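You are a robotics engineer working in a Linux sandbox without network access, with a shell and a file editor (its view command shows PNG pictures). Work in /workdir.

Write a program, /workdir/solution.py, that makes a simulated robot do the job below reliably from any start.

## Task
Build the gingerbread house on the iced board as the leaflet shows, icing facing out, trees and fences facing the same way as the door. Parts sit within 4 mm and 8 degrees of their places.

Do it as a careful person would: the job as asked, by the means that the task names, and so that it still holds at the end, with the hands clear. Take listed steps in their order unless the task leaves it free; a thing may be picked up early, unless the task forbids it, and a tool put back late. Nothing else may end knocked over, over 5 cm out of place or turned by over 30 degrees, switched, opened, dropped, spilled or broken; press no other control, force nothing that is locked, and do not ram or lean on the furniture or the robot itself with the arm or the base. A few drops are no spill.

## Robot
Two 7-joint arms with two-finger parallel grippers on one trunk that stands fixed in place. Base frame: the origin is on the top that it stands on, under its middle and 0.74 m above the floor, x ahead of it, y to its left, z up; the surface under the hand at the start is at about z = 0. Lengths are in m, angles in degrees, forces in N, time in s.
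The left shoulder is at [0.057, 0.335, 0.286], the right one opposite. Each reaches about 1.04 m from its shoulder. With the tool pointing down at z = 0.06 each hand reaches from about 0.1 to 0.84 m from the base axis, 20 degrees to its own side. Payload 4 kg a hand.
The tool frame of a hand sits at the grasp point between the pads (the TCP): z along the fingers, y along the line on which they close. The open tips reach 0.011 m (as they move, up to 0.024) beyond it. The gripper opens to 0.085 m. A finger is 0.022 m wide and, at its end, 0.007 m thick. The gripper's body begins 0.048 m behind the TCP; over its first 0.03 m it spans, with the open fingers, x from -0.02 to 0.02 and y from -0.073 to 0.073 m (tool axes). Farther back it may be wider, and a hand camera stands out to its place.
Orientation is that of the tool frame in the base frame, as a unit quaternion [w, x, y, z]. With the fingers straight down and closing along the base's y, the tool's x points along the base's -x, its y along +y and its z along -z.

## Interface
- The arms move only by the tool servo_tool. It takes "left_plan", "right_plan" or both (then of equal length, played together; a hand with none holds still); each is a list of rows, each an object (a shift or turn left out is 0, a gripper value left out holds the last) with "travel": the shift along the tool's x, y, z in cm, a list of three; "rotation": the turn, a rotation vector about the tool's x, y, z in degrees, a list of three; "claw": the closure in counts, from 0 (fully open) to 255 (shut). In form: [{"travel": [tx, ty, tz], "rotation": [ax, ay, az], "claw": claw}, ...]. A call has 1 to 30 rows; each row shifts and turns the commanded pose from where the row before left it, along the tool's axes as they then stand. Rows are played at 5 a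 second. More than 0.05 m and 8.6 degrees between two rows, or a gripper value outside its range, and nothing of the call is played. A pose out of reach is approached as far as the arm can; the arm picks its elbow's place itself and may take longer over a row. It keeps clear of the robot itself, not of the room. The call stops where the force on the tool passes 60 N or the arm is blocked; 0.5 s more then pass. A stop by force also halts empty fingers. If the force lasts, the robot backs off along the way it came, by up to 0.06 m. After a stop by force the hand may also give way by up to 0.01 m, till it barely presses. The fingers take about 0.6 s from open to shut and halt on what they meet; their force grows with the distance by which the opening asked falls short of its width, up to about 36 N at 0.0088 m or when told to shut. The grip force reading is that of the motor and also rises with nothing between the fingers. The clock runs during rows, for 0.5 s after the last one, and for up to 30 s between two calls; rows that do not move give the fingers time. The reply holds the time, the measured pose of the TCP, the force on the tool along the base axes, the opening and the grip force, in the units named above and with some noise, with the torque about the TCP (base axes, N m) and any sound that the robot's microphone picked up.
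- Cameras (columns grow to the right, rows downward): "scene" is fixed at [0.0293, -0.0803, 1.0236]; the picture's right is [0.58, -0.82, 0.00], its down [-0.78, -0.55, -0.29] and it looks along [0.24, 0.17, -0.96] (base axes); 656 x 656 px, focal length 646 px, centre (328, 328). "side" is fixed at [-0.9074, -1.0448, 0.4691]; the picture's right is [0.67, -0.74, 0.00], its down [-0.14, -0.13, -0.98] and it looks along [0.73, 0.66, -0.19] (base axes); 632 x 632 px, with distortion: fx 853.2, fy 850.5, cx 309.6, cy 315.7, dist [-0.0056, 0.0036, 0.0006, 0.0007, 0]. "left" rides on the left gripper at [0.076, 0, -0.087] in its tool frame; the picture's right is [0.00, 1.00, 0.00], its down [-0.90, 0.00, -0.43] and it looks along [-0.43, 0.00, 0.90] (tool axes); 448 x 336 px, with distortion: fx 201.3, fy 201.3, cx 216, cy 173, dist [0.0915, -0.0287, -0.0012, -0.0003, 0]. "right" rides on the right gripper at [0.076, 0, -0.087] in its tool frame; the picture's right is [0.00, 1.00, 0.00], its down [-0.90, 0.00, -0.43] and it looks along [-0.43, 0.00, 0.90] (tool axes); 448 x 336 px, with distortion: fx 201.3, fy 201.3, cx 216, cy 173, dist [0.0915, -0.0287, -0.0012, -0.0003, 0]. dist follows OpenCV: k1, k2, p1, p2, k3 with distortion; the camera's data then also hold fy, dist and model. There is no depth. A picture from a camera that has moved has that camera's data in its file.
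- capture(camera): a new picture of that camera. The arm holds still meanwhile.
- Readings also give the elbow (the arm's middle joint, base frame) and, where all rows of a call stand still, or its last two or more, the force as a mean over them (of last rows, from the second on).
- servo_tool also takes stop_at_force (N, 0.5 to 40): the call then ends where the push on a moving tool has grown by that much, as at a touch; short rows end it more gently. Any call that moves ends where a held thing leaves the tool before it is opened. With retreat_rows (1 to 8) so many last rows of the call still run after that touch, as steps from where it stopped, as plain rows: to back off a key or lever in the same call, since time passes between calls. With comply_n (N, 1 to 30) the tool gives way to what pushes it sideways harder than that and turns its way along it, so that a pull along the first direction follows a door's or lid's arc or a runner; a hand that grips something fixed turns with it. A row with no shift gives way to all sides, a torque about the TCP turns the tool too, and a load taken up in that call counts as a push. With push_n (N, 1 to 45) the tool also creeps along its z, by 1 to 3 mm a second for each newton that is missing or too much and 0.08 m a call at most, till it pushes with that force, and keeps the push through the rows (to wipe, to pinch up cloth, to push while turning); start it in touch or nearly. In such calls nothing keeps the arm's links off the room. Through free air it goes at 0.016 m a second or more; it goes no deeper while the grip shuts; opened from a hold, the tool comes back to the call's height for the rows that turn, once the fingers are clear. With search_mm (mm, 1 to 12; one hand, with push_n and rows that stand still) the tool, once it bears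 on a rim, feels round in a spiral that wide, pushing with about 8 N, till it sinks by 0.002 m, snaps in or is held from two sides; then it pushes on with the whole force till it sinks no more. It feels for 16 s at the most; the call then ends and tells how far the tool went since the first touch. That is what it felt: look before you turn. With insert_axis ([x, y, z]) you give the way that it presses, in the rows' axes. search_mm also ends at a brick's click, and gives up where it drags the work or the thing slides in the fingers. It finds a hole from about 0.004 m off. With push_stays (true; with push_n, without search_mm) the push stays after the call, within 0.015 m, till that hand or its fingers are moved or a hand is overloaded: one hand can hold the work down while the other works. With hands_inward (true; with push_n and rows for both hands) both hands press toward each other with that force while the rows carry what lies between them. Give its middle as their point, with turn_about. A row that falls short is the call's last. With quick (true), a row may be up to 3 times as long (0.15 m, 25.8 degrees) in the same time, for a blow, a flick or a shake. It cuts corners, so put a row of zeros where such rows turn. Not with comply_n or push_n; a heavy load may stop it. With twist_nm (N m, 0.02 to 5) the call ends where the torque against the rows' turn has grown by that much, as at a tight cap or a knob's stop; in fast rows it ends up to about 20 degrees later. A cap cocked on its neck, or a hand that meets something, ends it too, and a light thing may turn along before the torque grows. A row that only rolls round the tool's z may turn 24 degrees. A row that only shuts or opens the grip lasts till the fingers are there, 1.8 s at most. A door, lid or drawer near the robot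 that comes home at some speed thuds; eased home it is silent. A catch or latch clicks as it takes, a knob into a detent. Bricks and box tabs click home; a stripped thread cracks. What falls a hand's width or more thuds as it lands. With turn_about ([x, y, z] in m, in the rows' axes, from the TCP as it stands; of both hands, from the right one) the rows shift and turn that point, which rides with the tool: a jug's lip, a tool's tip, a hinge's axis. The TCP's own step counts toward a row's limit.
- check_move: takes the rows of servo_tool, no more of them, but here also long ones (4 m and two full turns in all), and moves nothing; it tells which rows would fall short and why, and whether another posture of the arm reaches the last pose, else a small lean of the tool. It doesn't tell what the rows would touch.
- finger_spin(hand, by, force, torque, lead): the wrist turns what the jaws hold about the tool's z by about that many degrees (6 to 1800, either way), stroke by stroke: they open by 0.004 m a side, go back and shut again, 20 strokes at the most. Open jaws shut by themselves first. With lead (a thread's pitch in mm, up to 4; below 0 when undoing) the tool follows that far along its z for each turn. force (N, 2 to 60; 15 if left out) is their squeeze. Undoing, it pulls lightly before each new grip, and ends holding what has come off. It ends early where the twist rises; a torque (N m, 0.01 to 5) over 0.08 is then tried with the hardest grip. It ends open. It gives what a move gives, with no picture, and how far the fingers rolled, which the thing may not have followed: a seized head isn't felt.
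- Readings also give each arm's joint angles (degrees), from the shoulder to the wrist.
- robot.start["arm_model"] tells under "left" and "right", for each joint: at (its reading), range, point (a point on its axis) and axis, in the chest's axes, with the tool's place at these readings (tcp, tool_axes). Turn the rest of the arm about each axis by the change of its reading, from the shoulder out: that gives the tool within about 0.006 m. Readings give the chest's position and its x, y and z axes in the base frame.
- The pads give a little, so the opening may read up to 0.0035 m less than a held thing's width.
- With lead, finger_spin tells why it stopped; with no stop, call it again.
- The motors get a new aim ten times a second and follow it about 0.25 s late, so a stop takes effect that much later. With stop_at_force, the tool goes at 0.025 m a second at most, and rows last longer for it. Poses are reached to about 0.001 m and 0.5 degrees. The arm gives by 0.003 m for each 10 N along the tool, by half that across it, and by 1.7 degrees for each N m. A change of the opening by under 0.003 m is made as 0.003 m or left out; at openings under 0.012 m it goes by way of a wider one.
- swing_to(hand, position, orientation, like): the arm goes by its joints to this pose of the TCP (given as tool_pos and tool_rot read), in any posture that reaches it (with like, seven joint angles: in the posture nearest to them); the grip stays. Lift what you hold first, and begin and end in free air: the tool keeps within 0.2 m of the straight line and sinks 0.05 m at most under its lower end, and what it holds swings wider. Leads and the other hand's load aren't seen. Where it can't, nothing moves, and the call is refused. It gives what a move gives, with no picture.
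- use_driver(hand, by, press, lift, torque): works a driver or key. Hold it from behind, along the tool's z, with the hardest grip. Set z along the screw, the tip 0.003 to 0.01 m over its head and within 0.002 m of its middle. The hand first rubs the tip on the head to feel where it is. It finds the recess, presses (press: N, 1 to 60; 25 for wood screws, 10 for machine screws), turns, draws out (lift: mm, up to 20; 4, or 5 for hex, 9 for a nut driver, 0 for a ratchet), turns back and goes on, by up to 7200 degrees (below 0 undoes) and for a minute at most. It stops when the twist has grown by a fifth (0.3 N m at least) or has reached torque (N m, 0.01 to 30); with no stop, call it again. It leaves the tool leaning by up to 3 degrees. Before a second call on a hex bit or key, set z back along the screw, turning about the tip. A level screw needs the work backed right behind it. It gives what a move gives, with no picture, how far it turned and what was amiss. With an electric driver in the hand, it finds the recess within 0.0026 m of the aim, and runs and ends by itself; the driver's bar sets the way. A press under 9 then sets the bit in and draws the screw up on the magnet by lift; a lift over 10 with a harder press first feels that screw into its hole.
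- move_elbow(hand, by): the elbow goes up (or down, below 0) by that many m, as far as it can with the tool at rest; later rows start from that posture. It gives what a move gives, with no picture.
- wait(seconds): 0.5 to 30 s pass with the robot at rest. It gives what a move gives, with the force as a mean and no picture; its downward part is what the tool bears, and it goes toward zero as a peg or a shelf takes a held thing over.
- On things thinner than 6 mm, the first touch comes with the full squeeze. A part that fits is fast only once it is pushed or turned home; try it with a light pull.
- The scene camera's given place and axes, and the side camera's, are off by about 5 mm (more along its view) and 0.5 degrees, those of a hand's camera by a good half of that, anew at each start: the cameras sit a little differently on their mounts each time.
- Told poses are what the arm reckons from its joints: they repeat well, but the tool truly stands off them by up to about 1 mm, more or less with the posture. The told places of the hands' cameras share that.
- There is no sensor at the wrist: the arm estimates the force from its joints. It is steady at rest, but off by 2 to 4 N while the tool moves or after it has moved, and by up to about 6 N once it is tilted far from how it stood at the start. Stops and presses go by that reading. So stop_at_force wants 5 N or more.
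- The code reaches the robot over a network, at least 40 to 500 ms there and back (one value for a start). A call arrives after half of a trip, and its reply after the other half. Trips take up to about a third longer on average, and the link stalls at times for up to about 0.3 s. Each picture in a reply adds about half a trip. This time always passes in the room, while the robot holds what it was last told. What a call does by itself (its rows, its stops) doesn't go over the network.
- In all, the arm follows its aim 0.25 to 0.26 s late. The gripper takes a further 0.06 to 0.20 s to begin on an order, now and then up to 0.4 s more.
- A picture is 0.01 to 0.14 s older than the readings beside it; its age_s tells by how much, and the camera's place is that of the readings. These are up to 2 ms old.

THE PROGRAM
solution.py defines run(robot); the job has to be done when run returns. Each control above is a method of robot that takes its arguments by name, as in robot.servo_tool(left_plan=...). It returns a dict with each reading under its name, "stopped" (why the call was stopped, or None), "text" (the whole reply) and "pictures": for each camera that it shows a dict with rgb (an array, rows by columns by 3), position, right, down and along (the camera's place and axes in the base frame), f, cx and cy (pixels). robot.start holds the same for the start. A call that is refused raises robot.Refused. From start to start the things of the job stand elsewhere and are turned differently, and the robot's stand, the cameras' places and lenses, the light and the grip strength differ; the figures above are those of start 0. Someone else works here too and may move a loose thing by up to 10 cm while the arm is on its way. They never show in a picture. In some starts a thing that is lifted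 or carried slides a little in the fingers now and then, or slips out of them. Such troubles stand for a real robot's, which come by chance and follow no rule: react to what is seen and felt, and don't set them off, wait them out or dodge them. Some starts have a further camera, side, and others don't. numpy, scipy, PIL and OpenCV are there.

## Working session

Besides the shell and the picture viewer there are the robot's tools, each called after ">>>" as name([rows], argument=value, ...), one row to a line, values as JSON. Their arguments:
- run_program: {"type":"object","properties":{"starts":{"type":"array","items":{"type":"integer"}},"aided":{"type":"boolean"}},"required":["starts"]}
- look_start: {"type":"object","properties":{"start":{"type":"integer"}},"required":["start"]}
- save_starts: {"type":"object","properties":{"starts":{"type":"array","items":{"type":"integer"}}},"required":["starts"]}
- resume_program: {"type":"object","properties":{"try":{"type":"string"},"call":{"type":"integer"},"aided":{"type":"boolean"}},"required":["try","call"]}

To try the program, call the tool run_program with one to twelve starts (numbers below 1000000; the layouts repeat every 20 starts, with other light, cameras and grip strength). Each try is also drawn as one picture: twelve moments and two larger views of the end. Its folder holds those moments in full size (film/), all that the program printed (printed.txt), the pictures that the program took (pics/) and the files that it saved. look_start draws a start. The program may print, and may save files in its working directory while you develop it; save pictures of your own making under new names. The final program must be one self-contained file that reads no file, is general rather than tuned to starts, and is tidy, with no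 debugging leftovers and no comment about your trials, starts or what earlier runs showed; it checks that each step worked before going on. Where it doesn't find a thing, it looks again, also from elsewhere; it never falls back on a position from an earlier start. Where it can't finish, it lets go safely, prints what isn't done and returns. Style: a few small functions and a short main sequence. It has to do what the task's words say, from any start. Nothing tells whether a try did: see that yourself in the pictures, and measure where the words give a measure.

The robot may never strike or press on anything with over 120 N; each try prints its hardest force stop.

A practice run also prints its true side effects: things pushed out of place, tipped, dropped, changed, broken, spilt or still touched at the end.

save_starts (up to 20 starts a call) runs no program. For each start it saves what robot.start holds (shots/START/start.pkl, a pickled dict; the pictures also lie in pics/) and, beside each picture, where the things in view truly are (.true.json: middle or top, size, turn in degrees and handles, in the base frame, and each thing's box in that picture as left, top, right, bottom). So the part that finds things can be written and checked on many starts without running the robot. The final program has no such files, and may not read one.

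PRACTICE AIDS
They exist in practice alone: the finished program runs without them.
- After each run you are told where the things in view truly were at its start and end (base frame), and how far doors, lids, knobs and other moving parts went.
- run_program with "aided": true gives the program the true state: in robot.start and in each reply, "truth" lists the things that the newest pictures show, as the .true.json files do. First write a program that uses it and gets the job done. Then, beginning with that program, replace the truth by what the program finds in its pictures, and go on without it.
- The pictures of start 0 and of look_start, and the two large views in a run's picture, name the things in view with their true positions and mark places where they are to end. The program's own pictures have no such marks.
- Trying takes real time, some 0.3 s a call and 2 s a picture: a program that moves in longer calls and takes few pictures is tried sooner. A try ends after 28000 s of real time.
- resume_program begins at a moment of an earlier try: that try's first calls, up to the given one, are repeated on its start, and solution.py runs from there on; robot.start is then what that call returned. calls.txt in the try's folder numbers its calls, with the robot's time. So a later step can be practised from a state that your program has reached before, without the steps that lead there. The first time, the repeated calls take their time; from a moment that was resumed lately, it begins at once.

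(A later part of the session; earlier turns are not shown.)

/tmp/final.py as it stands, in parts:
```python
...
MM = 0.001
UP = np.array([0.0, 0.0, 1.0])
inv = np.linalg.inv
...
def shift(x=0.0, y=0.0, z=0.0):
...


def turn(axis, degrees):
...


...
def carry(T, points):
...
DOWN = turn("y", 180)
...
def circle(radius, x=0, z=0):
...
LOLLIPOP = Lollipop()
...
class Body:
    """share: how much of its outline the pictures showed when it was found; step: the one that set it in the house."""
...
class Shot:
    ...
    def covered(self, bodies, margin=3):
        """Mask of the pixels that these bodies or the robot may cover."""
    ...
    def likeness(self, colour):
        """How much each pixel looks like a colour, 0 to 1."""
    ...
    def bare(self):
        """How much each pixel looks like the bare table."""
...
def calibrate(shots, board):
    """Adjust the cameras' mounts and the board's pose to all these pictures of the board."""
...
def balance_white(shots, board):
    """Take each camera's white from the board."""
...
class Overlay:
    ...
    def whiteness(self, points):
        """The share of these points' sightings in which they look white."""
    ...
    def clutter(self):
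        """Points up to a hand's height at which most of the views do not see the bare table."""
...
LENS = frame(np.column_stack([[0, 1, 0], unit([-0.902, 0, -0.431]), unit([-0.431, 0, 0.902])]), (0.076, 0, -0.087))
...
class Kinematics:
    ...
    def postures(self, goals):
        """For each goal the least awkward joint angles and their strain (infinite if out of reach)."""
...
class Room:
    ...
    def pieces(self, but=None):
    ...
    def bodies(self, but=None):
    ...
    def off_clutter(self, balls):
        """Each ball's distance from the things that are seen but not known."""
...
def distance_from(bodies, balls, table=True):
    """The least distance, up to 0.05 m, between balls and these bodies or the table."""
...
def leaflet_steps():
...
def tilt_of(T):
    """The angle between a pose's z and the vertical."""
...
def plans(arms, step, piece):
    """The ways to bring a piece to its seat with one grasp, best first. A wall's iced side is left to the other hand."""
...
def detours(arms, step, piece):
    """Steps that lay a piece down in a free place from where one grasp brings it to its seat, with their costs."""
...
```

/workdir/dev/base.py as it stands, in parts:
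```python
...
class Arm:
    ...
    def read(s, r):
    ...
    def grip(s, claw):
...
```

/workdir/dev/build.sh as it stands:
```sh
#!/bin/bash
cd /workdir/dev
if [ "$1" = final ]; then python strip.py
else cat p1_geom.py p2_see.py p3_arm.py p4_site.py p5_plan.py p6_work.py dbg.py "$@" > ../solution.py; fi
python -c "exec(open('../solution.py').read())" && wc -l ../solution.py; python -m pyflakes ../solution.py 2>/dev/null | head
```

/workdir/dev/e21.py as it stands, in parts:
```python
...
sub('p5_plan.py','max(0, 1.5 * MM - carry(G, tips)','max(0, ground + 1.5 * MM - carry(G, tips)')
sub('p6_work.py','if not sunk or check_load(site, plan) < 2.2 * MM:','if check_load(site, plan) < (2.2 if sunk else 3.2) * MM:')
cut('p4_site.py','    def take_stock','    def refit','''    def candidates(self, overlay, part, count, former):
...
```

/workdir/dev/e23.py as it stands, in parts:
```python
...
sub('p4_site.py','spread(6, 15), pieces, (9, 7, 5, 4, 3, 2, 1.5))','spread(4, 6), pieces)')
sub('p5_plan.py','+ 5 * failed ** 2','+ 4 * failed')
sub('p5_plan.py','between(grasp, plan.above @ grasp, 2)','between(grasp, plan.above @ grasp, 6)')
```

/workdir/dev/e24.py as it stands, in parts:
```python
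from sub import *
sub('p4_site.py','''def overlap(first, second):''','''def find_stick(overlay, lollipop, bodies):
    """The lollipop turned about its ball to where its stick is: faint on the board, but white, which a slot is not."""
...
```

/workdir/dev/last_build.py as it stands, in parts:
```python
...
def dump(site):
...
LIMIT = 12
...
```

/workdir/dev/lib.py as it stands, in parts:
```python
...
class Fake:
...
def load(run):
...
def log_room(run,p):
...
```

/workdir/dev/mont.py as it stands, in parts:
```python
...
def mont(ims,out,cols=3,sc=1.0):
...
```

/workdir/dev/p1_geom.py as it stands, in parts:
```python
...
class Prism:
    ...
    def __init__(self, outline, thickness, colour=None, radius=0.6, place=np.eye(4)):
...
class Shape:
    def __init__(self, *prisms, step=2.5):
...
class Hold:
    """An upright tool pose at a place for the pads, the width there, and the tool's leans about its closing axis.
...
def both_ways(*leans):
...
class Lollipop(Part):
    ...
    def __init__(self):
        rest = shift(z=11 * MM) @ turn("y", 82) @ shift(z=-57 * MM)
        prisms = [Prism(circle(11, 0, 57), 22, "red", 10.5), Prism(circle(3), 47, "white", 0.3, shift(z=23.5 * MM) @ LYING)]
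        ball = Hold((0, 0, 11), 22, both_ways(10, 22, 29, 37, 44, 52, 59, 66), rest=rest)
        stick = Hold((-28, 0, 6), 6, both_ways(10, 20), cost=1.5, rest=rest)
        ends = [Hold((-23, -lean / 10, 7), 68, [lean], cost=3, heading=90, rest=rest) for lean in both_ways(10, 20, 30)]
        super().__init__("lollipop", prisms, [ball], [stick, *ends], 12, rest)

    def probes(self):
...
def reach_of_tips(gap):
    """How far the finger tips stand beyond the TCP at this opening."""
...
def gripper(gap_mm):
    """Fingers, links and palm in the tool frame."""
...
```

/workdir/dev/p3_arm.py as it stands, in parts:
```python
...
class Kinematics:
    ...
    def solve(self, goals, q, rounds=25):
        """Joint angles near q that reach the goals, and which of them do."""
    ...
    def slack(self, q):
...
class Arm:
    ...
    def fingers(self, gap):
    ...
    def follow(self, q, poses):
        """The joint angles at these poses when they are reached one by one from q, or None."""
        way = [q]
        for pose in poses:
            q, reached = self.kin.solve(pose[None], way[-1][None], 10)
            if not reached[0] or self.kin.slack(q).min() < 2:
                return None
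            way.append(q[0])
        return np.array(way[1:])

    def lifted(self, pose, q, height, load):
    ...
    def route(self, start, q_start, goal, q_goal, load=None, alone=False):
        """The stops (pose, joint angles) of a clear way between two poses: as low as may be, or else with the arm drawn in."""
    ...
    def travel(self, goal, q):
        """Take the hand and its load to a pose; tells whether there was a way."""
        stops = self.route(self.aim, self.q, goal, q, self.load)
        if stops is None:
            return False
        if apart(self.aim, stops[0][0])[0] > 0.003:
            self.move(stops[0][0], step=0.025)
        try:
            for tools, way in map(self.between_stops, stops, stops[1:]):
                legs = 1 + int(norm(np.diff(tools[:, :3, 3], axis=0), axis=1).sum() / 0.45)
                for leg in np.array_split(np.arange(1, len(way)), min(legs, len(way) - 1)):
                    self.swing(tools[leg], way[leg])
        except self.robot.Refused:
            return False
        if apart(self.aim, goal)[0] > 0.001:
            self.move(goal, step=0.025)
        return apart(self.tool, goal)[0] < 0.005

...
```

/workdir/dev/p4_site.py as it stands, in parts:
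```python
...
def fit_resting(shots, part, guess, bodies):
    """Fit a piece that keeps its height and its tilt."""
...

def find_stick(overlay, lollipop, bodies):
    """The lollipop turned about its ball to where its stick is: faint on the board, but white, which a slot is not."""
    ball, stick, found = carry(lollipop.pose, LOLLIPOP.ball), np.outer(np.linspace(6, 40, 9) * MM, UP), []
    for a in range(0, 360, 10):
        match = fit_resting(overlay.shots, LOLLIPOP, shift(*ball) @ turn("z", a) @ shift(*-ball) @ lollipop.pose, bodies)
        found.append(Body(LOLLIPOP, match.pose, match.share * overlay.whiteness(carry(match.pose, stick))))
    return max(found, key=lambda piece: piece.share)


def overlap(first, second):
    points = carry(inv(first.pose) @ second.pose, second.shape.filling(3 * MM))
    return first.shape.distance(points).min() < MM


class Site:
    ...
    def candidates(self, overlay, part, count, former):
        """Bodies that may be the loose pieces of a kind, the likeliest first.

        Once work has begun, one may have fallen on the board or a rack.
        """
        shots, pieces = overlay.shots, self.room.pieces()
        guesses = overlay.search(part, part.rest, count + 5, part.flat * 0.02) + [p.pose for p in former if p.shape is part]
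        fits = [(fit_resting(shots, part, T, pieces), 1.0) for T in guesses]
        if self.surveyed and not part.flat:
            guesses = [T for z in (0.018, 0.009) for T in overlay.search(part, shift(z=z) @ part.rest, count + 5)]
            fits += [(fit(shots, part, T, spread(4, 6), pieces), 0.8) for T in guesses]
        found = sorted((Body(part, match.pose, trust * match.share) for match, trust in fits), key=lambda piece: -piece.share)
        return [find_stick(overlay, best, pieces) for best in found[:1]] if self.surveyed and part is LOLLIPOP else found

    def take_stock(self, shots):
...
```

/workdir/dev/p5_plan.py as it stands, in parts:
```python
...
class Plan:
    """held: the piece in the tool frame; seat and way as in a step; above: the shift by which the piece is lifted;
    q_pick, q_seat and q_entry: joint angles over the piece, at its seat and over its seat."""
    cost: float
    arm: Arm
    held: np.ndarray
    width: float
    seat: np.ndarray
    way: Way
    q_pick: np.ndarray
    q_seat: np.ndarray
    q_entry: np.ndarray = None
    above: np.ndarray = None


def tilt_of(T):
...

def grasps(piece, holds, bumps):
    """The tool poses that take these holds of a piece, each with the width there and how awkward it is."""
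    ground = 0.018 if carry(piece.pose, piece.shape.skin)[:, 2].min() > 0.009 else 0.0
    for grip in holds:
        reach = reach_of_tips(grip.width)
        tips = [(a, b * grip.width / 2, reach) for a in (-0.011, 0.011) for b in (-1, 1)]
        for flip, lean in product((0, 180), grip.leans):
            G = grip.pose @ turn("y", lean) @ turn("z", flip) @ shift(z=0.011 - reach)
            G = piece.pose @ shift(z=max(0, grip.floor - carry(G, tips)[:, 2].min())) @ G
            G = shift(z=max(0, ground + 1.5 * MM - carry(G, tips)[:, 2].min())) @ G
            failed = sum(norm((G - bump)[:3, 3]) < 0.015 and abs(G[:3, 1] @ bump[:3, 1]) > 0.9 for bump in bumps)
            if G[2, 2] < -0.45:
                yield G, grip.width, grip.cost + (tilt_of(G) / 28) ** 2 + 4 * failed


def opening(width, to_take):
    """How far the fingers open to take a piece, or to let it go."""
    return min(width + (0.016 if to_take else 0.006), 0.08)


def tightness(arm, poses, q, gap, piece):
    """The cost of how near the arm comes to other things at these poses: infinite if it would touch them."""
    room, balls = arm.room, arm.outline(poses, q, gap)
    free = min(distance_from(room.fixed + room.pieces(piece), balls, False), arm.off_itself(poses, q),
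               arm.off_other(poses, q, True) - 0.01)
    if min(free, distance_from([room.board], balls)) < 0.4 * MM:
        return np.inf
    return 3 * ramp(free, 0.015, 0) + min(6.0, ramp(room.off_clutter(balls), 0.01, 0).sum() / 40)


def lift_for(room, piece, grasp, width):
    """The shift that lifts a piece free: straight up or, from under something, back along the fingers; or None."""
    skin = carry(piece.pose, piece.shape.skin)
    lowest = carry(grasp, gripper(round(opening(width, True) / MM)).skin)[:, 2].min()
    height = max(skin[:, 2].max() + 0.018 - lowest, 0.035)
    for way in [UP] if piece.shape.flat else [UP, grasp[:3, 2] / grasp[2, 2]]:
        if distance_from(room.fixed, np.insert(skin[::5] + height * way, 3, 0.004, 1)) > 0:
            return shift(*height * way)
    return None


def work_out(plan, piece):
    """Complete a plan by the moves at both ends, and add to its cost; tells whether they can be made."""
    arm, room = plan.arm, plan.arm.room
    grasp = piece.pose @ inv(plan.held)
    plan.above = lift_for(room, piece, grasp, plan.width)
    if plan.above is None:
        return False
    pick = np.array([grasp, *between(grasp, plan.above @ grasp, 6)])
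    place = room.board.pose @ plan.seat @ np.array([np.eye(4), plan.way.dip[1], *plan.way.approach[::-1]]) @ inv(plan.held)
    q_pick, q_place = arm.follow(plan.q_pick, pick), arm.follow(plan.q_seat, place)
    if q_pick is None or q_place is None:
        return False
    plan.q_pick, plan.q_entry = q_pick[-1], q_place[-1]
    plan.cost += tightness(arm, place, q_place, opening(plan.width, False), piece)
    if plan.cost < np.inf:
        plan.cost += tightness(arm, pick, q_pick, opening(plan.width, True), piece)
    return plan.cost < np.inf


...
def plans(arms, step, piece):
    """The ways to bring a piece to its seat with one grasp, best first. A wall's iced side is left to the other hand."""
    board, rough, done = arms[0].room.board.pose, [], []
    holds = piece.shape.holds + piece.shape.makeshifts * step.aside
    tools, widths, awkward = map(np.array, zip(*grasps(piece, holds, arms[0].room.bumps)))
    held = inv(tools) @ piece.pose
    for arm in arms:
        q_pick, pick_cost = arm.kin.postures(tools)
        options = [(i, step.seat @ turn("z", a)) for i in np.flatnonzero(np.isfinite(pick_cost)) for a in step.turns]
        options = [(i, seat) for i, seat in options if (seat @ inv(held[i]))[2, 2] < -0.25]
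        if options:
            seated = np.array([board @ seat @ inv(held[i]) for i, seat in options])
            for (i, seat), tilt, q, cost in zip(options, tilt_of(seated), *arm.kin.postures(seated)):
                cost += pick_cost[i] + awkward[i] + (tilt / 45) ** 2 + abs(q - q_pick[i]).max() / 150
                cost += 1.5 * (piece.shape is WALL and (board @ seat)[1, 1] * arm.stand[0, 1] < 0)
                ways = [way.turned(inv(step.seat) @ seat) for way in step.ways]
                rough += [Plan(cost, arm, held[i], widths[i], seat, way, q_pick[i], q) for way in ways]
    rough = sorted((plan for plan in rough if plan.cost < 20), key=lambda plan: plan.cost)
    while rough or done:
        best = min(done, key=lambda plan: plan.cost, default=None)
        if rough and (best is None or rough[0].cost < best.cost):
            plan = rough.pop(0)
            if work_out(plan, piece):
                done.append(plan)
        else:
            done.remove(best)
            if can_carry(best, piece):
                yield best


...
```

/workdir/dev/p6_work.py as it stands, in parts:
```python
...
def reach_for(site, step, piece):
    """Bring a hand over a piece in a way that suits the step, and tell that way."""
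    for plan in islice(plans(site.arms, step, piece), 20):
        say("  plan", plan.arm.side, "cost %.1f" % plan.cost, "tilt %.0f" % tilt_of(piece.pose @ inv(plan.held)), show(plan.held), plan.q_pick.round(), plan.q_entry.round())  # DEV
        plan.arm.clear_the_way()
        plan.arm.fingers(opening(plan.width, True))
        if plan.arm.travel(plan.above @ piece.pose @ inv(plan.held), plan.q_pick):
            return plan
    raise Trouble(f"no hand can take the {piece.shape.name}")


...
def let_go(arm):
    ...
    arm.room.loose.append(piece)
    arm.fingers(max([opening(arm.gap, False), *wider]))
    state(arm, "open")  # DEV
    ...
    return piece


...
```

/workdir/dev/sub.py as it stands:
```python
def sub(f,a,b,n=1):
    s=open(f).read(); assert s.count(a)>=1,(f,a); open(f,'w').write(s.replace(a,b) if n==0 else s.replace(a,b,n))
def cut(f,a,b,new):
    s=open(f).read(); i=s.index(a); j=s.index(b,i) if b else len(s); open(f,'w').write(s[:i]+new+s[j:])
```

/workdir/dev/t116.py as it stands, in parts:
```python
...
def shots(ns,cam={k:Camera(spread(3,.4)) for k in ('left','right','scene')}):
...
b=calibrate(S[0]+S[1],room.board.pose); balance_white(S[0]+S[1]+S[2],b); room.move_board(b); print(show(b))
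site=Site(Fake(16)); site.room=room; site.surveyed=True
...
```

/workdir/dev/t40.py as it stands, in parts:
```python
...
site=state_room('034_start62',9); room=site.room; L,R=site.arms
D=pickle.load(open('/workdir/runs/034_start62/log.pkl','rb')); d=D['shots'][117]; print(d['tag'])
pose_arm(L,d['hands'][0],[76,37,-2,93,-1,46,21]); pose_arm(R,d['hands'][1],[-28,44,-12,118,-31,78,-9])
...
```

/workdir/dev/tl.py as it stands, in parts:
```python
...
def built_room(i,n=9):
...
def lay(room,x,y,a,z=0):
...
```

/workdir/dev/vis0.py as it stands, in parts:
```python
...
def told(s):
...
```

```bash
cd /workdir/dev; cat > e25.py <<'E'
from sub import *
sub('p3_arm.py','''        """The joint angles at these poses when they are reached one by one from q, or None."""
        way = [q]
        for pose in poses:
            q, reached = self.kin.solve(pose[None], way[-1][None], 10)
            if not reached[0] or self.kin.slack(q).min() < 2:
''','''        """The joint angles at these poses when they are reached one by one from q, or None.

        A joint that is near its end at the outset may go a little further, as the arm can spare it by moving its elbow.
        """
        way, least = [q], np.minimum(2, self.kin.slack(q) - 6)
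        for pose in poses:
            q, reached = self.kin.solve(pose[None], way[-1][None], 10)
            if not reached[0] or (self.kin.slack(q) < least).any():
''')
sub('p3_arm.py','stops = self.route(self.aim, self.q, goal, q, self.load)','stops = self.route(self.tool, self.q, goal, q, self.load)')
cut('p4_site.py','def find_stick(','def overlap(','''def find_stick(overlay, ball, bodies):
    """The lollipop whose ball is at this point. Its stick is faint on the board, but white, which a slot is not.

    From a ball on the table the stick may also lean up on something.
    """
    stick, found = np.outer(np.linspace(6, 40, 9) * MM, UP), []
    leans = [(82, 1.0)] + [(100, 0.8), (115, 0.8)] * bool(ball[2] < 0.02)
    for heading, (lean, trust) in product(range(0, 360, 10), leans):
        guess = shift(*ball) @ turn("z", heading) @ turn("y", lean) @ shift(*-LOLLIPOP.ball)
        match = fit_resting(overlay.shots, LOLLIPOP, guess, bodies)
        found.append(Body(LOLLIPOP, match.pose, trust * match.share * overlay.whiteness(carry(match.pose, stick))))
    return max(found, key=lambda piece: piece.share)


''')
sub('p4_site.py','''        return [find_stick(overlay, best, pieces) for best in found[:1]] if self.surveyed and part is LOLLIPOP else found
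''','''        if self.surveyed and part is LOLLIPOP:
            return [find_stick(overlay, carry(best.pose, LOLLIPOP.ball), pieces) for best in found[:1]]
        return found
''')
# narrower opening where there is no room for the usual one
sub('p5_plan.py','''    """held: the piece in the tool frame; seat and way as in a step; above: the shift by which the piece is lifted;
    q_pick, q_seat and q_entry: joint angles over the piece, at its seat and over its seat."""''','''    """held: the piece in the tool frame; seat and way as in a step; above: the shift by which the piece is lifted;
    q_pick, q_seat and q_entry: joint angles over the piece, at its seat and over its seat; gap: the opening to take it."""''')
sub('p5_plan.py','''    above: np.ndarray = None
''','''    above: np.ndarray = None
    gap: float = None
''')
cut('p5_plan.py','def opening(','def tightness(','''def opening(width, play=0.006):
    """How far the fingers open round a piece; unless more play is asked for, just enough to let it go."""
    return min(width + play, 0.08)


''')
sub('p5_plan.py','opening(width, True) / MM','opening(width, 0.016) / MM')
sub('p5_plan.py','''    plan.cost += tightness(arm, place, q_place, opening(plan.width, False), piece)
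    if plan.cost < np.inf:
        plan.cost += tightness(arm, pick, q_pick, opening(plan.width, True), piece)
    return plan.cost < np.inf
''','''    plan.cost += tightness(arm, place, q_place, opening(plan.width), piece)
    for play, penalty in ((0.016, 0), (0.007, 5)) if plan.cost < np.inf else ():
        plan.gap = opening(plan.width, play)
        cost = tightness(arm, pick, q_pick, plan.gap, piece)
        if cost < np.inf:
            plan.cost += cost + penalty
            return True
    return False
''')
sub('p6_work.py','plan.arm.fingers(opening(plan.width, True))','plan.arm.fingers(plan.gap)')
sub('p6_work.py','opening(arm.gap, False)','opening(arm.gap)',0)
E
python e25.py; grep -n "opening(" p?_*.py; python t116.py
```

```text
p5_plan.py:101:def opening(width, play=0.006):
p5_plan.py:119:    lowest = carry(grasp, gripper(round(opening(width, 0.016) / MM)).skin)[:, 2].min()
p5_plan.py:140:    plan.cost += tightness(arm, place, q_place, opening(plan.width), piece)
p5_plan.py:142:        plan.gap = opening(plan.width, play)
p6_work.py:62:    arm.fingers(max([opening(arm.gap), *wider]))
p6_work.py:210:            arm.fingers(opening(arm.gap))
[391.09 -43.99  18.47] ypr [-91.24   0.13   0.1 ]
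0.60 [ 67.63 -78.18  11.17] [ 11.61 -71.41   3.09] 0
0.73 [ 67.64 -78.22  10.99] [ 11.57 -71.89   2.96] 0
0.72 [ 67.63 -78.24  11.  ] [ 11.54 -72.08   2.98] 0
```

```bash
cd /workdir/dev; cat > tl2.py <<'E'
exec(open('tl.py').read().split("if __name__")[0])
k=int(sys.argv[1]); rng=np.random.default_rng(k)
for i in rng.permutation(20)[:6]:
    room,arms,steps,lol=built_room(i); n=0
    while n<3:
        x,y,a=rng.uniform(-90,90),rng.uniform(-105,-25),rng.uniform(0,360)
        if rng.random()<.2: x,y=rng.choice([-1,1])*rng.uniform(58,92),rng.uniform(-30,100)
        lol.pose=lay(room,x,y,a); tip=(inv(room.board.pose)@lol.pose)[:3,3]*1000
        if abs(tip[0])>98 or abs(tip[1])>112 or any(overlap(o,lol) for o in room.pieces(lol)): continue
        n+=1; t=time.time(); p=next(plans(arms,steps[9],lol),None); r='direct %.1f gap %.0f'%(p.cost,p.gap*1000) if p else None
        if not p:
            d=next(detours(arms,steps[9],lol),None)
            if d: p=next(plans(arms,d[1],lol)); r='detour %.1f width %.0f gap %.0f'%(d[0],p.width*1000,p.gap*1000)
        print(i,'ball %.0f %.0f a %.0f tip %.0f %.0f'%(x,y,a,*tip[:2]),r,'%.0fs'%(time.time()-t),flush=True)
E
export OMP_NUM_THREADS=1 OPENBLAS_NUM_THREADS=1; timeout 560 python tl2.py 1 > /tmp/a1.txt 2>&1 & timeout 560 python tl2.py 2 > /tmp/a2.txt 2>&1; wait; cat /tmp/a1.txt /tmp/a2.txt
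```

```text
1 ball -35 -69 a 48 tip -73 -111 detour 15.1 width 68 gap 80 42s
1 ball -3 -27 a 346 tip -57 -13 None 320s
1 ball 3 -96 a 224 tip 43 -56 detour 8.8 width 22 gap 38 44s
6 ball -56 -77 a 184 tip 0 -73 detour 9.7 width 68 gap 80 39s
6 ball 50 -80 a 333 tip -1 -54 detour 9.8 width 68 gap 80 37s
6 ball -17 -64 a 214 tip 30 -32 None 360s
18 ball -0 -50 a 122 tip 30 -97 detour 8.9 width 6 gap 22 44s
```

```bash
cd /workdir/dev; cat > e26.py <<'E'
from sub import *
sub('p5_plan.py','''def grasps(piece, holds, bumps):
    """The tool poses that take these holds of a piece, each with the width there and how awkward it is."""''','''def grasps(room, piece, holds):
    """The free tool poses that take these holds of a piece, each with the width there and how awkward it is."""''')
sub('p5_plan.py','''        reach = reach_of_tips(grip.width)
''','''        reach, skin = reach_of_tips(grip.width), gripper(round(opening(grip.width) / MM)).skin
''')
sub('p5_plan.py','''for bump in bumps)
            if G[2, 2] < -0.45:
''','''for bump in room.bumps)
            if G[2, 2] < -0.45 and distance_from(room.pieces(piece), np.insert(carry(G, skin), 3, 0, 1), False) > 0:
''')
sub('p5_plan.py','''    board, rough, done = arms[0].room.board.pose, [], []
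    holds = piece.shape.holds + piece.shape.makeshifts * step.aside
    tools, widths, awkward = map(np.array, zip(*grasps(piece, holds, arms[0].room.bumps)))
''','''    board, rough, done = arms[0].room.board.pose, [], []
    found = list(grasps(arms[0].room, piece, piece.shape.holds + piece.shape.makeshifts * step.aside))
    if not found:
        return
    tools, widths, awkward = map(np.array, zip(*found))
''')
sub('p1_geom.py','''        super().__init__("lollipop", prisms, [ball], [stick, *ends], 12, rest)
''','''        askew = [Hold((0, 0, 11), 22, both_ways(15, 30, 45), cost=2, heading=heading, rest=rest) for heading in (25, -25)]
        super().__init__("lollipop", prisms, [ball], [stick, *askew, *ends], 12, rest)
''')
E
python e26.py; export OMP_NUM_THREADS=1 OPENBLAS_NUM_THREADS=1; timeout 560 python tl2.py 1 > /tmp/a1.txt 2>&1 & timeout 560 python tl2.py 2 > /tmp/a2.txt 2>&1; wait; cat /tmp/a1.txt /tmp/a2.txt
```

```text
1 ball -35 -69 a 48 tip -73 -111 detour 15.1 width 68 gap 80 13s
1 ball -3 -27 a 346 tip -57 -13 None 17s
1 ball 3 -96 a 224 tip 43 -56 detour 8.8 width 22 gap 38 42s
10 ball 20 -32 a 14 tip -34 -46 None 8s
10 ball -7 -100 a 231 tip 28 -56 direct 4.7 gap 38 5s
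10 ball 17 -84 a 302 tip -13 -37 direct 7.3 gap 38 16s
18 ball 2 -45 a 53 tip -32 -90 detour 10.4 width 22 gap 38 13s
18 ball 33 -42 a 69 tip 13 -95 detour 8.7 width 6 gap 22 12s
18 ball -56 -98 a 308 tip -90 -54 direct 5.4 gap 38 7s
16 ball 80 64 a 99 tip 88 8 detour 11.9 width 68 gap 80 7s
16 ball 55 -28 a 54 tip 22 -74 None 16s
16 ball -89 77 a 212 tip -41 108 direct 5.9 gap 38 11s
7 ball -14 -97 a 228 tip 24 -55 direct 5.2 gap 38 8s
7 ball 24 -40 a 123 tip 55 -87 None 8s
7 ball -67 -75 a 152 tip -17 -102 detour 9.2 width 6 gap 22 11s
11 ball -33 -80 a 208 tip 17 -54 detour 11.3 width 68 gap 80 17s
11 ball 1 -42 a 106 tip 17 -96 detour 9.9 width 6 gap 22 80s
11 ball 5 -93 a 347 tip -50 -81 direct 7.6 gap 38 9s
6 ball -56 -77 a 184 tip 0 -73 detour 9.7 width 68 gap 80 11s
6 ball 50 -80 a 333 tip -1 -54 detour 9.8 width 68 gap 80 10s
6 ball -17 -64 a 214 tip 30 -32 None 62s
18 ball -0 -50 a 122 tip 30 -97 detour 8.9 width 6 gap 22 14s
18 ball 22 -65 a 337 tip -30 -43 None 8s
18 ball -11 -81 a 221 tip 32 -44 direct 7.9 gap 38 16s
7 ball 74 -28 a 21 tip 21 -49 detour 9.1 width 68 gap 80 6s
7 ball 79 -19 a 286 tip 64 36 None 24s
7 ball 58 88 a 104 tip 72 33 detour 11.6 width 68 gap 80 11s
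10 ball 57 -96 a 348 tip 2 -84 direct 8.8 gap 38 16s
10 ball 77 95 a 87 tip 74 39 detour 13.2 width 68 gap 80 16s
10 ball -42 -104 a 321 tip -86 -69 direct 5.4 gap 38 9s
2 ball 88 -28 a 356 tip 32 -24 None 13s
2 ball -64 17 a 83 tip -70 -39 None 7s
2 ball -1 -86 a 189 tip 54 -76 detour 11.6 width 22 gap 38 91s
11 ball -35 -39 a 165 tip 20 -54 None 8s
11 ball -68 12 a 264 tip -62 68 None 8s
11 ball -50 -34 a 109 tip -32 -87 None 8s
```

```bash
cd /workdir/dev; cat > e27.py <<'E'
from sub import *
sub('p1_geom.py','''        stick = Hold((-28, 0, 6), 6, both_ways(10, 20), cost=1.5, rest=rest)
''','''        stick = [Hold((-x, 0, 10 - x / 7), 6, both_ways(10, 20, 35), cost=x / 19, rest=rest) for x in (28, 39, 50)]
''')
sub('p1_geom.py','[stick, *askew, *ends]','stick + askew + ends')
E
python e27.py; cat > tl3.py <<'E'
exec(open('tl.py').read().split("if __name__")[0])
C=[(16,55,-28,54),(7,24,-40,123),(11,-50,-34,109),(6,-17,-64,214),(18,22,-65,337),(11,-35,-39,165),(10,20,-32,14),(2,88,-28,356),(7,79,-19,286),(16,68,-79.8,351)]
for i,x,y,a in C[int(sys.argv[1])::2]:
        room,arms,steps,lol=built_room(i)
        lol.pose=lay(room,x,y,a); tip=(inv(room.board.pose)@lol.pose)[:3,3]*1000
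        t=time.time(); p=next(plans(arms,steps[9],lol),None); r='direct %.1f gap %.0f'%(p.cost,p.gap*1000) if p else None
        if not p:
            d=next(detours(arms,steps[9],lol),None)
            if d: p=next(plans(arms,d[1],lol)); r='detour %.1f width %.0f gap %.0f'%(d[0],p.width*1000,p.gap*1000)
        print(i,'ball %.0f %.0f a %.0f tip %.0f %.0f'%(x,y,a,*tip[:2]),r,'%.0fs'%(time.time()-t),flush=True)
E
export OMP_NUM_THREADS=1 OPENBLAS_NUM_THREADS=1; timeout 560 python tl3.py 0 > /tmp/a1.txt 2>&1 & timeout 560 python tl3.py 1 > /tmp/a2.txt 2>&1; wait; cat /tmp/a1.txt /tmp/a2.txt
```

```text
16 ball 55 -28 a 54 tip 22 -74 detour 9.6 width 6 gap 22 12s
11 ball -50 -34 a 109 tip -32 -87 detour 9.8 width 6 gap 22 78s
18 ball 22 -65 a 337 tip -30 -43 None 11s
10 ball 20 -32 a 14 tip -35 -46 None 11s
7 ball 79 -19 a 286 tip 63 35 None 11s
7 ball 24 -40 a 123 tip 55 -87 detour 11.6 width 6 gap 22 78s
6 ball -17 -64 a 214 tip 30 -32 None 34s
11 ball -35 -39 a 165 tip 20 -54 None 10s
2 ball 88 -28 a 356 tip 32 -24 None 15s
16 ball 68 -80 a 351 tip 12 -71 detour 8.6 width 68 gap 80 12s
```

```bash
cd /workdir/dev; cat > mk116.py <<'E'
exec(open('t116.py').read().split("B=inv(b)")[0])
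NAMES={id(s):n for n,s in list(globals().items()) if isinstance(s,Shape)}
def body(b): return (NAMES[id(b.shape)],b.pose.copy())
cam=shots.__defaults__[0]; r=room
pickle.dump(dict(start=Fake(116).start,calls=515,claws=[1,1],clutter=r.clutter.data.astype(np.float32),cams=[(cam[k].mount,cam[k].white) for k in ('scene','left','right')],shares=[.7]*len(r.loose),
  **{k:[body(b) for b in v] for k,v in dict(loose=r.loose,built=r.built,fixed=r.fixed[1:],two=[r.board,r.unseen]).items()}),open('/workdir/runs/052_start116/state9.pkl','wb'))
E
python mk116.py; cat > r.py <<'E'
RESUME = '/workdir/runs/052_start116/state9.pkl'; LIMIT = 1
def begin(site, steps, begin=begin):
    begin(site, steps); site.up_to_date = False
def put_right(*a): pass
E
./build.sh r.py
```

```text
[391.09 -43.99  18.47] ypr [-91.24   0.13   0.1 ]
2052 ../solution.py
```

>>> resume_program(try="052_start116", call=515)

```text
start 116: the program ran to its end; ended at 1687 s after 290 calls; force stops 0; side effects: none; picture: runs/055_start116/film.png
truly, at the start (base frame, m): iced board middle [0.39, -0.044, 0.009], turned -91.0 degrees; door gable middle [0.454, 0.166, 0.059], turned -92.0 degrees; window gable middle [0.459, 0.305, 0.059], turned -92.0 degrees; gingerbread wall middle [0.4, 0.308, 0.038], turned -92.0 degrees; biscuit tree middle [0.467, -0.194, 0.041], turned -90.0 degrees; biscuit fence middle [0.407, -0.222, 0.025], turned -90.0 degrees; gingerbread wall middle [0.394, 0.168, 0.038], turned -92.0 degrees; biscuit tree middle [0.467, -0.27, 0.041], turned -90.0 degrees; biscuit fence middle [0.406, -0.322, 0.025], turned -90.0 degrees; red lollipop middle [0.314, -0.324, 0.008], turned -138.0 degrees; roof slab middle [0.254, 0.315, 0.012], turned -149.0 degrees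; roof slab middle [0.216, 0.149, 0.012], turned -78.0 degrees; biscuit chimney middle [0.195, -0.222, 0.019], turned -53.0 degrees; biscuit rack middle [0.427, 0.237, 0.009], turned -92.0 degrees; biscuit rack middle [0.437, -0.272, 0.009], turned -90.0 degrees; gingerbread leaflet middle [0.627, -0.051, 0.133], turned -89.0 degrees
truly, at the end (base frame, m): iced board middle [0.39, -0.044, 0.009], turned -91.0 degrees; door gable middle [0.38, -0.044, 0.059], turned -91.0 degrees; window gable middle [0.47, -0.047, 0.059], turned 89.0 degrees; gingerbread wall middle [0.424, -0.087, 0.038], turned -1.0 degrees; biscuit tree middle [0.34, 0.023, 0.041], turned -91.0 degrees; biscuit fence middle [0.407, -0.222, 0.025], turned -90.0 degrees; gingerbread wall middle [0.426, -0.003, 0.038], turned 179.0 degrees; biscuit tree middle [0.337, -0.109, 0.041], turned -91.0 degrees; biscuit fence middle [0.406, -0.322, 0.025], turned -90.0 degrees; red lollipop middle [0.313, -0.088, 0.026], turned 170.0 degrees; roof slab middle [0.425, -0.079, 0.098], turned -92.0 degrees; roof slab middle [0.426, -0.011, 0.098], turned -92.0 degrees; biscuit chimney middle [0.425, -0.045, 0.128], turned -92.0 degrees; piston rod middle [0.275, -0.54, 0.05], turned -90.0 degrees; star disc middle [0.275, -0.468, 0.033], turned -90.0 degrees; parts holder middle [0.275, -0.5, 0.016], turned -90.0 degrees
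lollipop: no hand can take the lollipop
1192 #605 p31   MISSING fence
lollipop: no hand can take the lollipop
1308 #653 p47   MISSING fence
lollipop: no hand can take the lollipop
lollipop: no hand can take the lollipop
lollipop: no hand can take the lollipop
lollipop: no hand can take the lollipop
1687 #805 p96 cpu 132
Not done: lollipop
```

```bash
cd /workdir; head -30 runs/055_start116/say.txt | cut -c1-200; grep -c . runs/055_start116/say.txt; grep "found" runs/055_start116/say.txt | cut -c1-120
```

```text
 987 #516 p0 STEP lollipop
1078 #558 p15 board [391.1 -44.   18.4] ypr [-91.2   0.1   0.1] 1877/1894
1078 #558 p15   found fence [ 407.8 -221.9    6.1] ypr [-90.5   0.   -0. ] 0.58 
1078 #558 p15   found fence [ 407.  -322.4    6. ] ypr [-90.8   0.    0. ] 0.49 
1078 #558 p15   found lollipop [318.9 -54.1  21.6] ypr [-100.    82.    -2.2] 0.66 
1104 #561 p16   refit lollipop [ 0.   0.3 -0.6] ypr [-0.  -0.  -0.4] 57/63 
1104 #561 p16   PLACED lollipop 33.0 mm 49.1 deg [-14.7 -19.8  15.3] ypr [-9.3 81.9 -3. ]
1104 #561 p16 TROUBLE no hand can take the lollipop
1192 #605 p31 board [391.3 -43.8  18.3] ypr [-91.2   0.1   0.1] 1892/1907
1192 #605 p31   found fence [ 408.2 -221.7    6.1] ypr [-90.7   0.   -0. ] 0.58 
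1192 #605 p31   MISSING fence
1192 #605 p31   found lollipop [319.  -53.8  21.8] ypr [-100.    82.1   -2.2] 0.72 
1216 #608 p32   refit lollipop [ 0.1  0.3 -0.1] ypr [ 0.  -0.  -0.3] 59/65 
1216 #608 p32   PLACED lollipop 33.1 mm 49.4 deg [-14.5 -19.9  15.6] ypr [-9.2 81.9 -2.9]
1216 #608 p32 TROUBLE no hand can take the lollipop
1308 #653 p47 board [391.2 -43.8  18.4] ypr [-91.2   0.2   0.1] 2015/2030
1308 #653 p47   found fence [ 408.3 -222.     6. ] ypr [-90.6   0.   -0. ] 0.50 
1308 #653 p47   MISSING fence
1308 #653 p47   found lollipop [318.9 -53.9  21.6] ypr [-100.    82.1   -2.3] 0.72 
1335 #656 p48   refit lollipop [ 0.   0.5 -0.3] ypr [ 0. -0. -0.] 62/65 
1335 #656 p48   PLACED lollipop 33.2 mm 49.5 deg [-14.3 -19.9  15.4] ypr [-9.2 81.9 -2.8]
1335 #656 p48 TROUBLE no hand can take the lollipop
1425 #700 p63 board [391.3 -43.8  18.3] ypr [-91.3   0.2   0.1] 1906/1922
1425 #700 p63   found fence [ 408.2 -222.2    6.1] ypr [-90.5   0.   -0. ] 0.59 
1425 #700 p63   found fence [ 407.5 -321.9    5.9] ypr [-90.8  -0.    0. ] 0.50 
1425 #700 p63   found lollipop [318.9 -53.9  21.7] ypr [-100.1   82.    -2.4] 0.75 
1449 #703 p64   refit lollipop [ 0.   0.5 -0.1] ypr [ 0.  -0.  -0.2] 58/65 
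1449 #703 p64   PLACED lollipop 33.2 mm 49.4 deg [-14.4 -19.9  15.5] ypr [-9.2 81.8 -2.9]
1449 #703 p64 TROUBLE no hand can take the lollipop
1540 #748 p79 board [391.2 -43.7  18.1] ypr [-91.3   0.    0. ] 1976/1993
53
1078 #558 p15   found fence [ 407.8 -221.9    6.1] ypr [-90.5   0.   -0. ] 0.58 
1078 #558 p15   found fence [ 407.  -322.4    6. ] ypr [-90.8   0.    0. ] 0.49 
1078 #558 p15   found lollipop [318.9 -54.1  21.6] ypr [-100.    82.    -2.2] 0.66 
1192 #605 p31   found fence [ 408.2 -221.7    6.1] ypr [-90.7   0.   -0. ] 0.58 
1192 #605 p31   found lollipop [319.  -53.8  21.8] ypr [-100.    82.1   -2.2] 0.72 
1308 #653 p47   found fence [ 408.3 -222.     6. ] ypr [-90.6   0.   -0. ] 0.50 
1308 #653 p47   found lollipop [318.9 -53.9  21.6] ypr [-100.    82.1   -2.3] 0.72 
1425 #700 p63   found fence [ 408.2 -222.2    6.1] ypr [-90.5   0.   -0. ] 0.59 
1425 #700 p63   found fence [ 407.5 -321.9    5.9] ypr [-90.8  -0.    0. ] 0.50 
1425 #700 p63   found lollipop [318.9 -53.9  21.7] ypr [-100.1   82.    -2.4] 0.75 
1540 #748 p79   found fence [ 408.2 -221.9    6.1] ypr [-90.7   0.   -0. ] 0.53 
1540 #748 p79   found fence [ 407.7 -322.3    5.8] ypr [-90.5  -0.    0. ] 0.51 
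1540 #748 p79   found lollipop [319.3 -54.   21.3] ypr [-100.    81.9   -1.9] 0.72 
1651 #795 p95   found fence [ 407.8 -321.9    5.8] ypr [-90.8  -0.    0. ] 0.55 
1651 #795 p95   found fence [ 408.3 -221.9    6. ] ypr [-90.4   0.   -0. ] 0.50 
1651 #795 p95   found lollipop [319.1 -53.9  21.5] ypr [-99.9  82.   -2. ] 0.70 
```

```bash
cd /workdir/dev; grep -h "found fence" ../runs/04[01]_*/say.txt ../runs/03[34]_*/say.txt | awk '{for(i=1;i<=NF;i++) if ($i ~ /^0\.[0-9][0-9]$/) v=$i; printf "%s ", v}'; echo; cat > t55.py <<'E'
exec(open('lib.py').read())
room,arms,D,S=log_room('055_start116',16)
for a in arms:
    side=np.sign(a.kin.points[0,1]); g=shift(.2,.6*side,.26)@DOWN
    G=np.array([g@turn('z',k) for k in range(0,360,45)]); q,c=a.kin.postures(G); a.tool=a.aim=G[c.argmin()]; a.q=q[c.argmin()]
lol=[p for p in room.pieces() if p.shape is LOLLIPOP][0]
if lol in room.built: room.built.remove(lol); room.loose.append(lol)
print([(p.shape.name) for p in room.built],[(p.shape.name) for p in room.loose])
F=list(grasps(room,lol,LOLLIPOP.holds+LOLLIPOP.makeshifts)); print(len(F),[(round(w*1000),round(tilt_of(G))) for G,w,c in F])
_w=work_out;_c=can_carry; stat={}
def work_out(p,pc):
    r=_w(p,pc); stat[('w',r)]=stat.get(('w',r),0)+1; return r
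def can_carry(p,pc):
    r=_c(p,pc); stat[('c',r)]=stat.get(('c',r),0)+1; return r
print([c for c,_ in islice(detours(arms,leaflet_steps()[9],lol),2)],stat)
spots = [np.array([[x, y, 0.02, 0.03]]) for x in np.arange(0.14, 0.5, 0.05) for y in np.arange(-0.35, 0.36, 0.05)]
print(sum(min(distance_from(room.bodies(), s, False), room.off_clutter(s)[0]) > 0.04 for s in spots))
im=np.zeros((900,700,3),np.uint8)
for p in room.clutter.data[np.argsort(room.clutter.data[:,2])]: cv2.circle(im,(int((.5-p[1])*700),int((.8-p[0])*700)),2,(255,int(p[2]*2400),0),-1)
for b in room.pieces():
    for p in carry(b.pose,b.shape.skin): im[int((.8-p[0])*700),int((.5-p[1])*700)]=255
cv2.imwrite('/workdir/v/a.png',im[:720])
E
python t55.py
```

```text
                                                                                          
['gable', 'gable', 'wall', 'wall', 'roof slab', 'roof slab', 'chimney', 'tree', 'tree'] ['fence', 'fence', 'lollipop']
12 [(6, 10), (6, 10), (6, 20), (6, 20), (68, 30), (68, 30), (68, 20), (68, 20), (68, 10), (68, 10), (68, 0), (68, 0)]
[] {}
0
```

View /workdir/v/a.png

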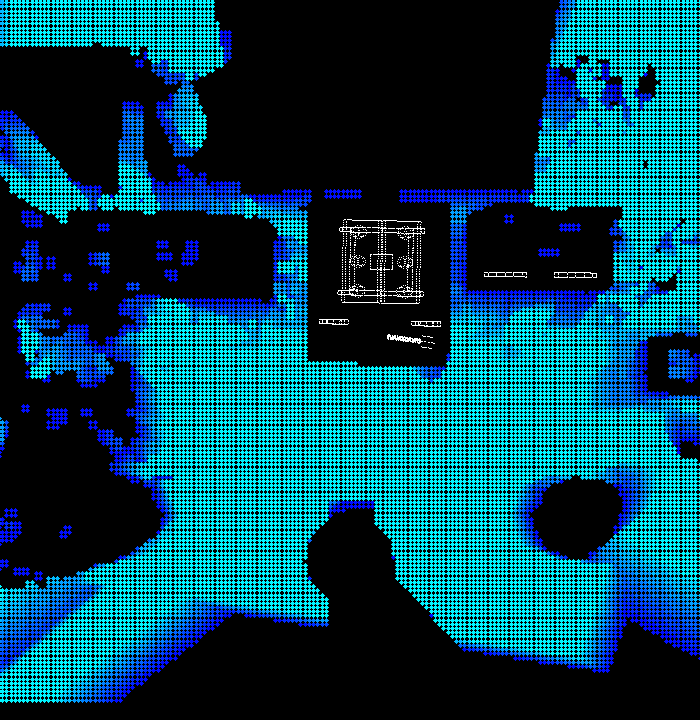

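```bash
cd /workdir/dev; cat > t56.py <<'E'
exec(open('lib.py').read())
D,S=load('055_start116'); print({k:v[1] for k,v in D['cams'].items()})
ims=[]
for k in (79,80,83,84,86,90,91,94):
    s=S[k]; b=s.bare(); r,g,bl=np.log(cv2.GaussianBlur(s.rgb/s.camera.white.astype(np.float32),(0,0),1.2)+5).transpose(2,0,1); free=s.covered([])==0
    wood=(s.likeness('wood')>.9)&(s.likeness('white')<.6)&free
    print(k,s.tag,'median u v',np.median((r-g)[free]).round(3),np.median((bl-g)[free]).round(3),'white',np.median(s.likeness('white')[free]).round(2),'wood',wood.sum(),(s.likeness('wood')>.9)[free].sum(),np.median((r-g)[wood]).round(3),np.median((bl-g)[wood]).round(3))
    ims+=[cv2.resize(s.rgb.astype(np.uint8),(336,252)),cv2.resize(np.dstack([b*255,wood*255.,b*0]).astype(np.uint8),(336,252))]
mont(ims,'/workdir/v/a.png',4)
E
python t56.py
```

```text
{'scene': array([1.08, 1.  , 1.02], dtype=float32), 'left': array([1.09, 1.  , 0.95], dtype=float32), 'right': array([1.16, 1.  , 0.95], dtype=float32)}
79 right median u v 0.042 -0.106 white 0.52 wood 8075 8075 0.109 -0.209
80 left median u v 0.06 -0.08 white 0.49 wood 14015 23213 0.103 -0.14
83 left median u v 0.062 -0.095 white 0.49 wood 6012 7659 0.099 -0.145
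84 left median u v 0.064 -0.091 white 0.48 wood 10170 19525 0.099 -0.145
86 left median u v 0.056 0.008 white 0.67 wood 83 84 0.085 -0.11
90 right median u v 0.039 -0.104 white 0.53 wood 5075 5076 0.107 -0.218
91 right median u v 0.043 -0.099 white 0.52 wood 6436 6465 0.118 -0.195
94 scene median u v 0.041 -0.136 white 0.46 wood 18557 18594 0.102 -0.24
```

View /workdir/v/a.png

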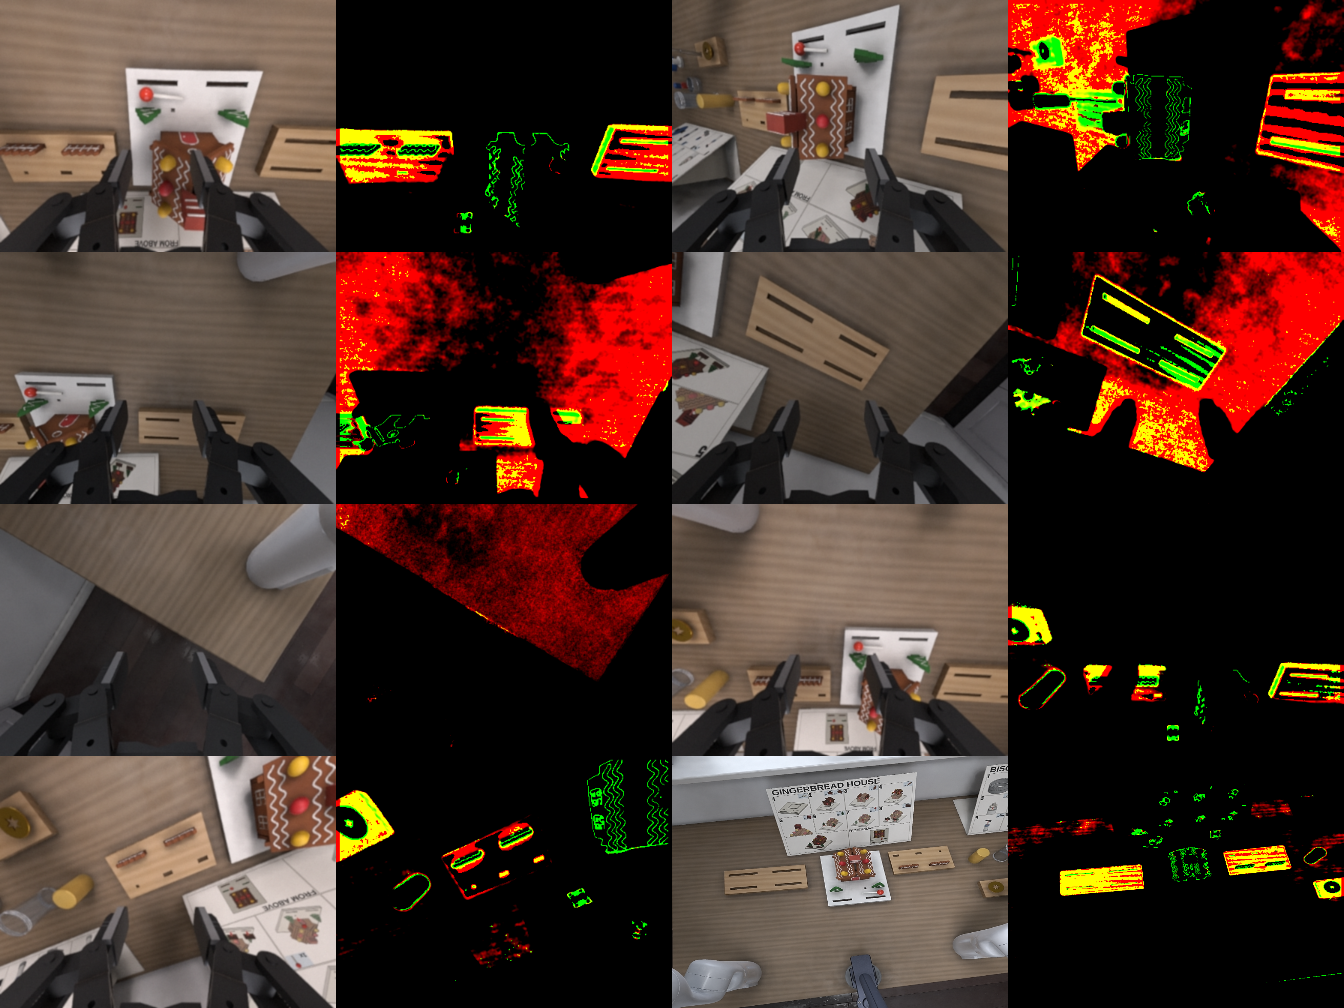

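```bash
cd /workdir/dev; cat > t57.py <<'E'
exec(open('t116.py').read().split("sets=")[0])
import os
ns=sorted(int(os.path.basename(f)[:3]) for f in glob.glob('/workdir/runs/052_start116/pics/*.png'))
ns=['%03d'%n for n in ns if 3<n<60][:17]; print(ns)
S=shots(ns)
for s in S:
    if s.hands: s.hands=[Body(gripper(85),s.told@inv(LENS))]
b=calibrate(S,room.board.pose); balance_white(S,b); print({k:c.white for k,c in shots.__defaults__[0].items()})
for s in S[3:]:
    r,g,bl=np.log(cv2.GaussianBlur(s.rgb/s.camera.white.astype(np.float32),(0,0),1.2)+5).transpose(2,0,1); free=s.covered([])==0
    print(np.median((r-g)[free]).round(3),s.bare()[free].mean().round(2),end=' | ')
E
python t57.py; ls ../runs/*/log.pkl | tr '\n' ' ' | sed 's#../runs/##g; s#/log.pkl##g'
```

```text
['004', '005', '011', '016', '020', '025', '028', '030', '033', '035', '041', '046', '049', '051', '054', '057', '059']
{'left': array([1.01, 1.  , 1.01], dtype=float32), 'right': array([1.04, 1.  , 1.  ], dtype=float32), 'scene': array([0.99, 1.  , 1.02], dtype=float32)}
0.018 0.29 | 0.116 0.44 | 0.133 0.41 | 0.127 0.57 | 0.138 0.52 | 0.134 0.39 | 0.126 0.45 | 0.019 0.34 | 0.129 0.46 | 0.021 0.25 | 0.136 0.66 | 0.124 0.42 | 0.141 0.69 | 0.137 0.66 | 006_start0 008_start0 009_start12 009_start2 010_start0 010_start1 010_start2 010_start3 010_start4 010_start5 010_start6 010_start7 010_start8 010_start9 011_start0 011_start5 012_start0 012_start5 013_start0 013_start5 015_start0 015_start5 015_start6 017_start0 017_start5 017_start6 020_start1 020_start2 020_start3 020_start6 021_start6 022_start1 022_start12 022_start2 022_start3 023_start12 026_start28 026_start29 026_start30 026_start31 027_start29 028_start29 029_start24 029_start27 029_start33 029_start34 029_start35 029_start36 031_start36 031_start37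 031_start38 031_start39 031_start40 031_start43 031_start45 031_start47 032_start39 033_start41 033_start42 033_start44 033_start46 033_start48 033_start49 033_start50 033_start51 034_start52 034_start53 034_start54 034_start55 034_start62 034_start66 034_start68 034_start70 041_start52 041_start56 041_start57 041_start58 041_start59 041_start60 041_start62 041_start66 046_start90 047_start90 049_start56 050_start56 055_start116 
```

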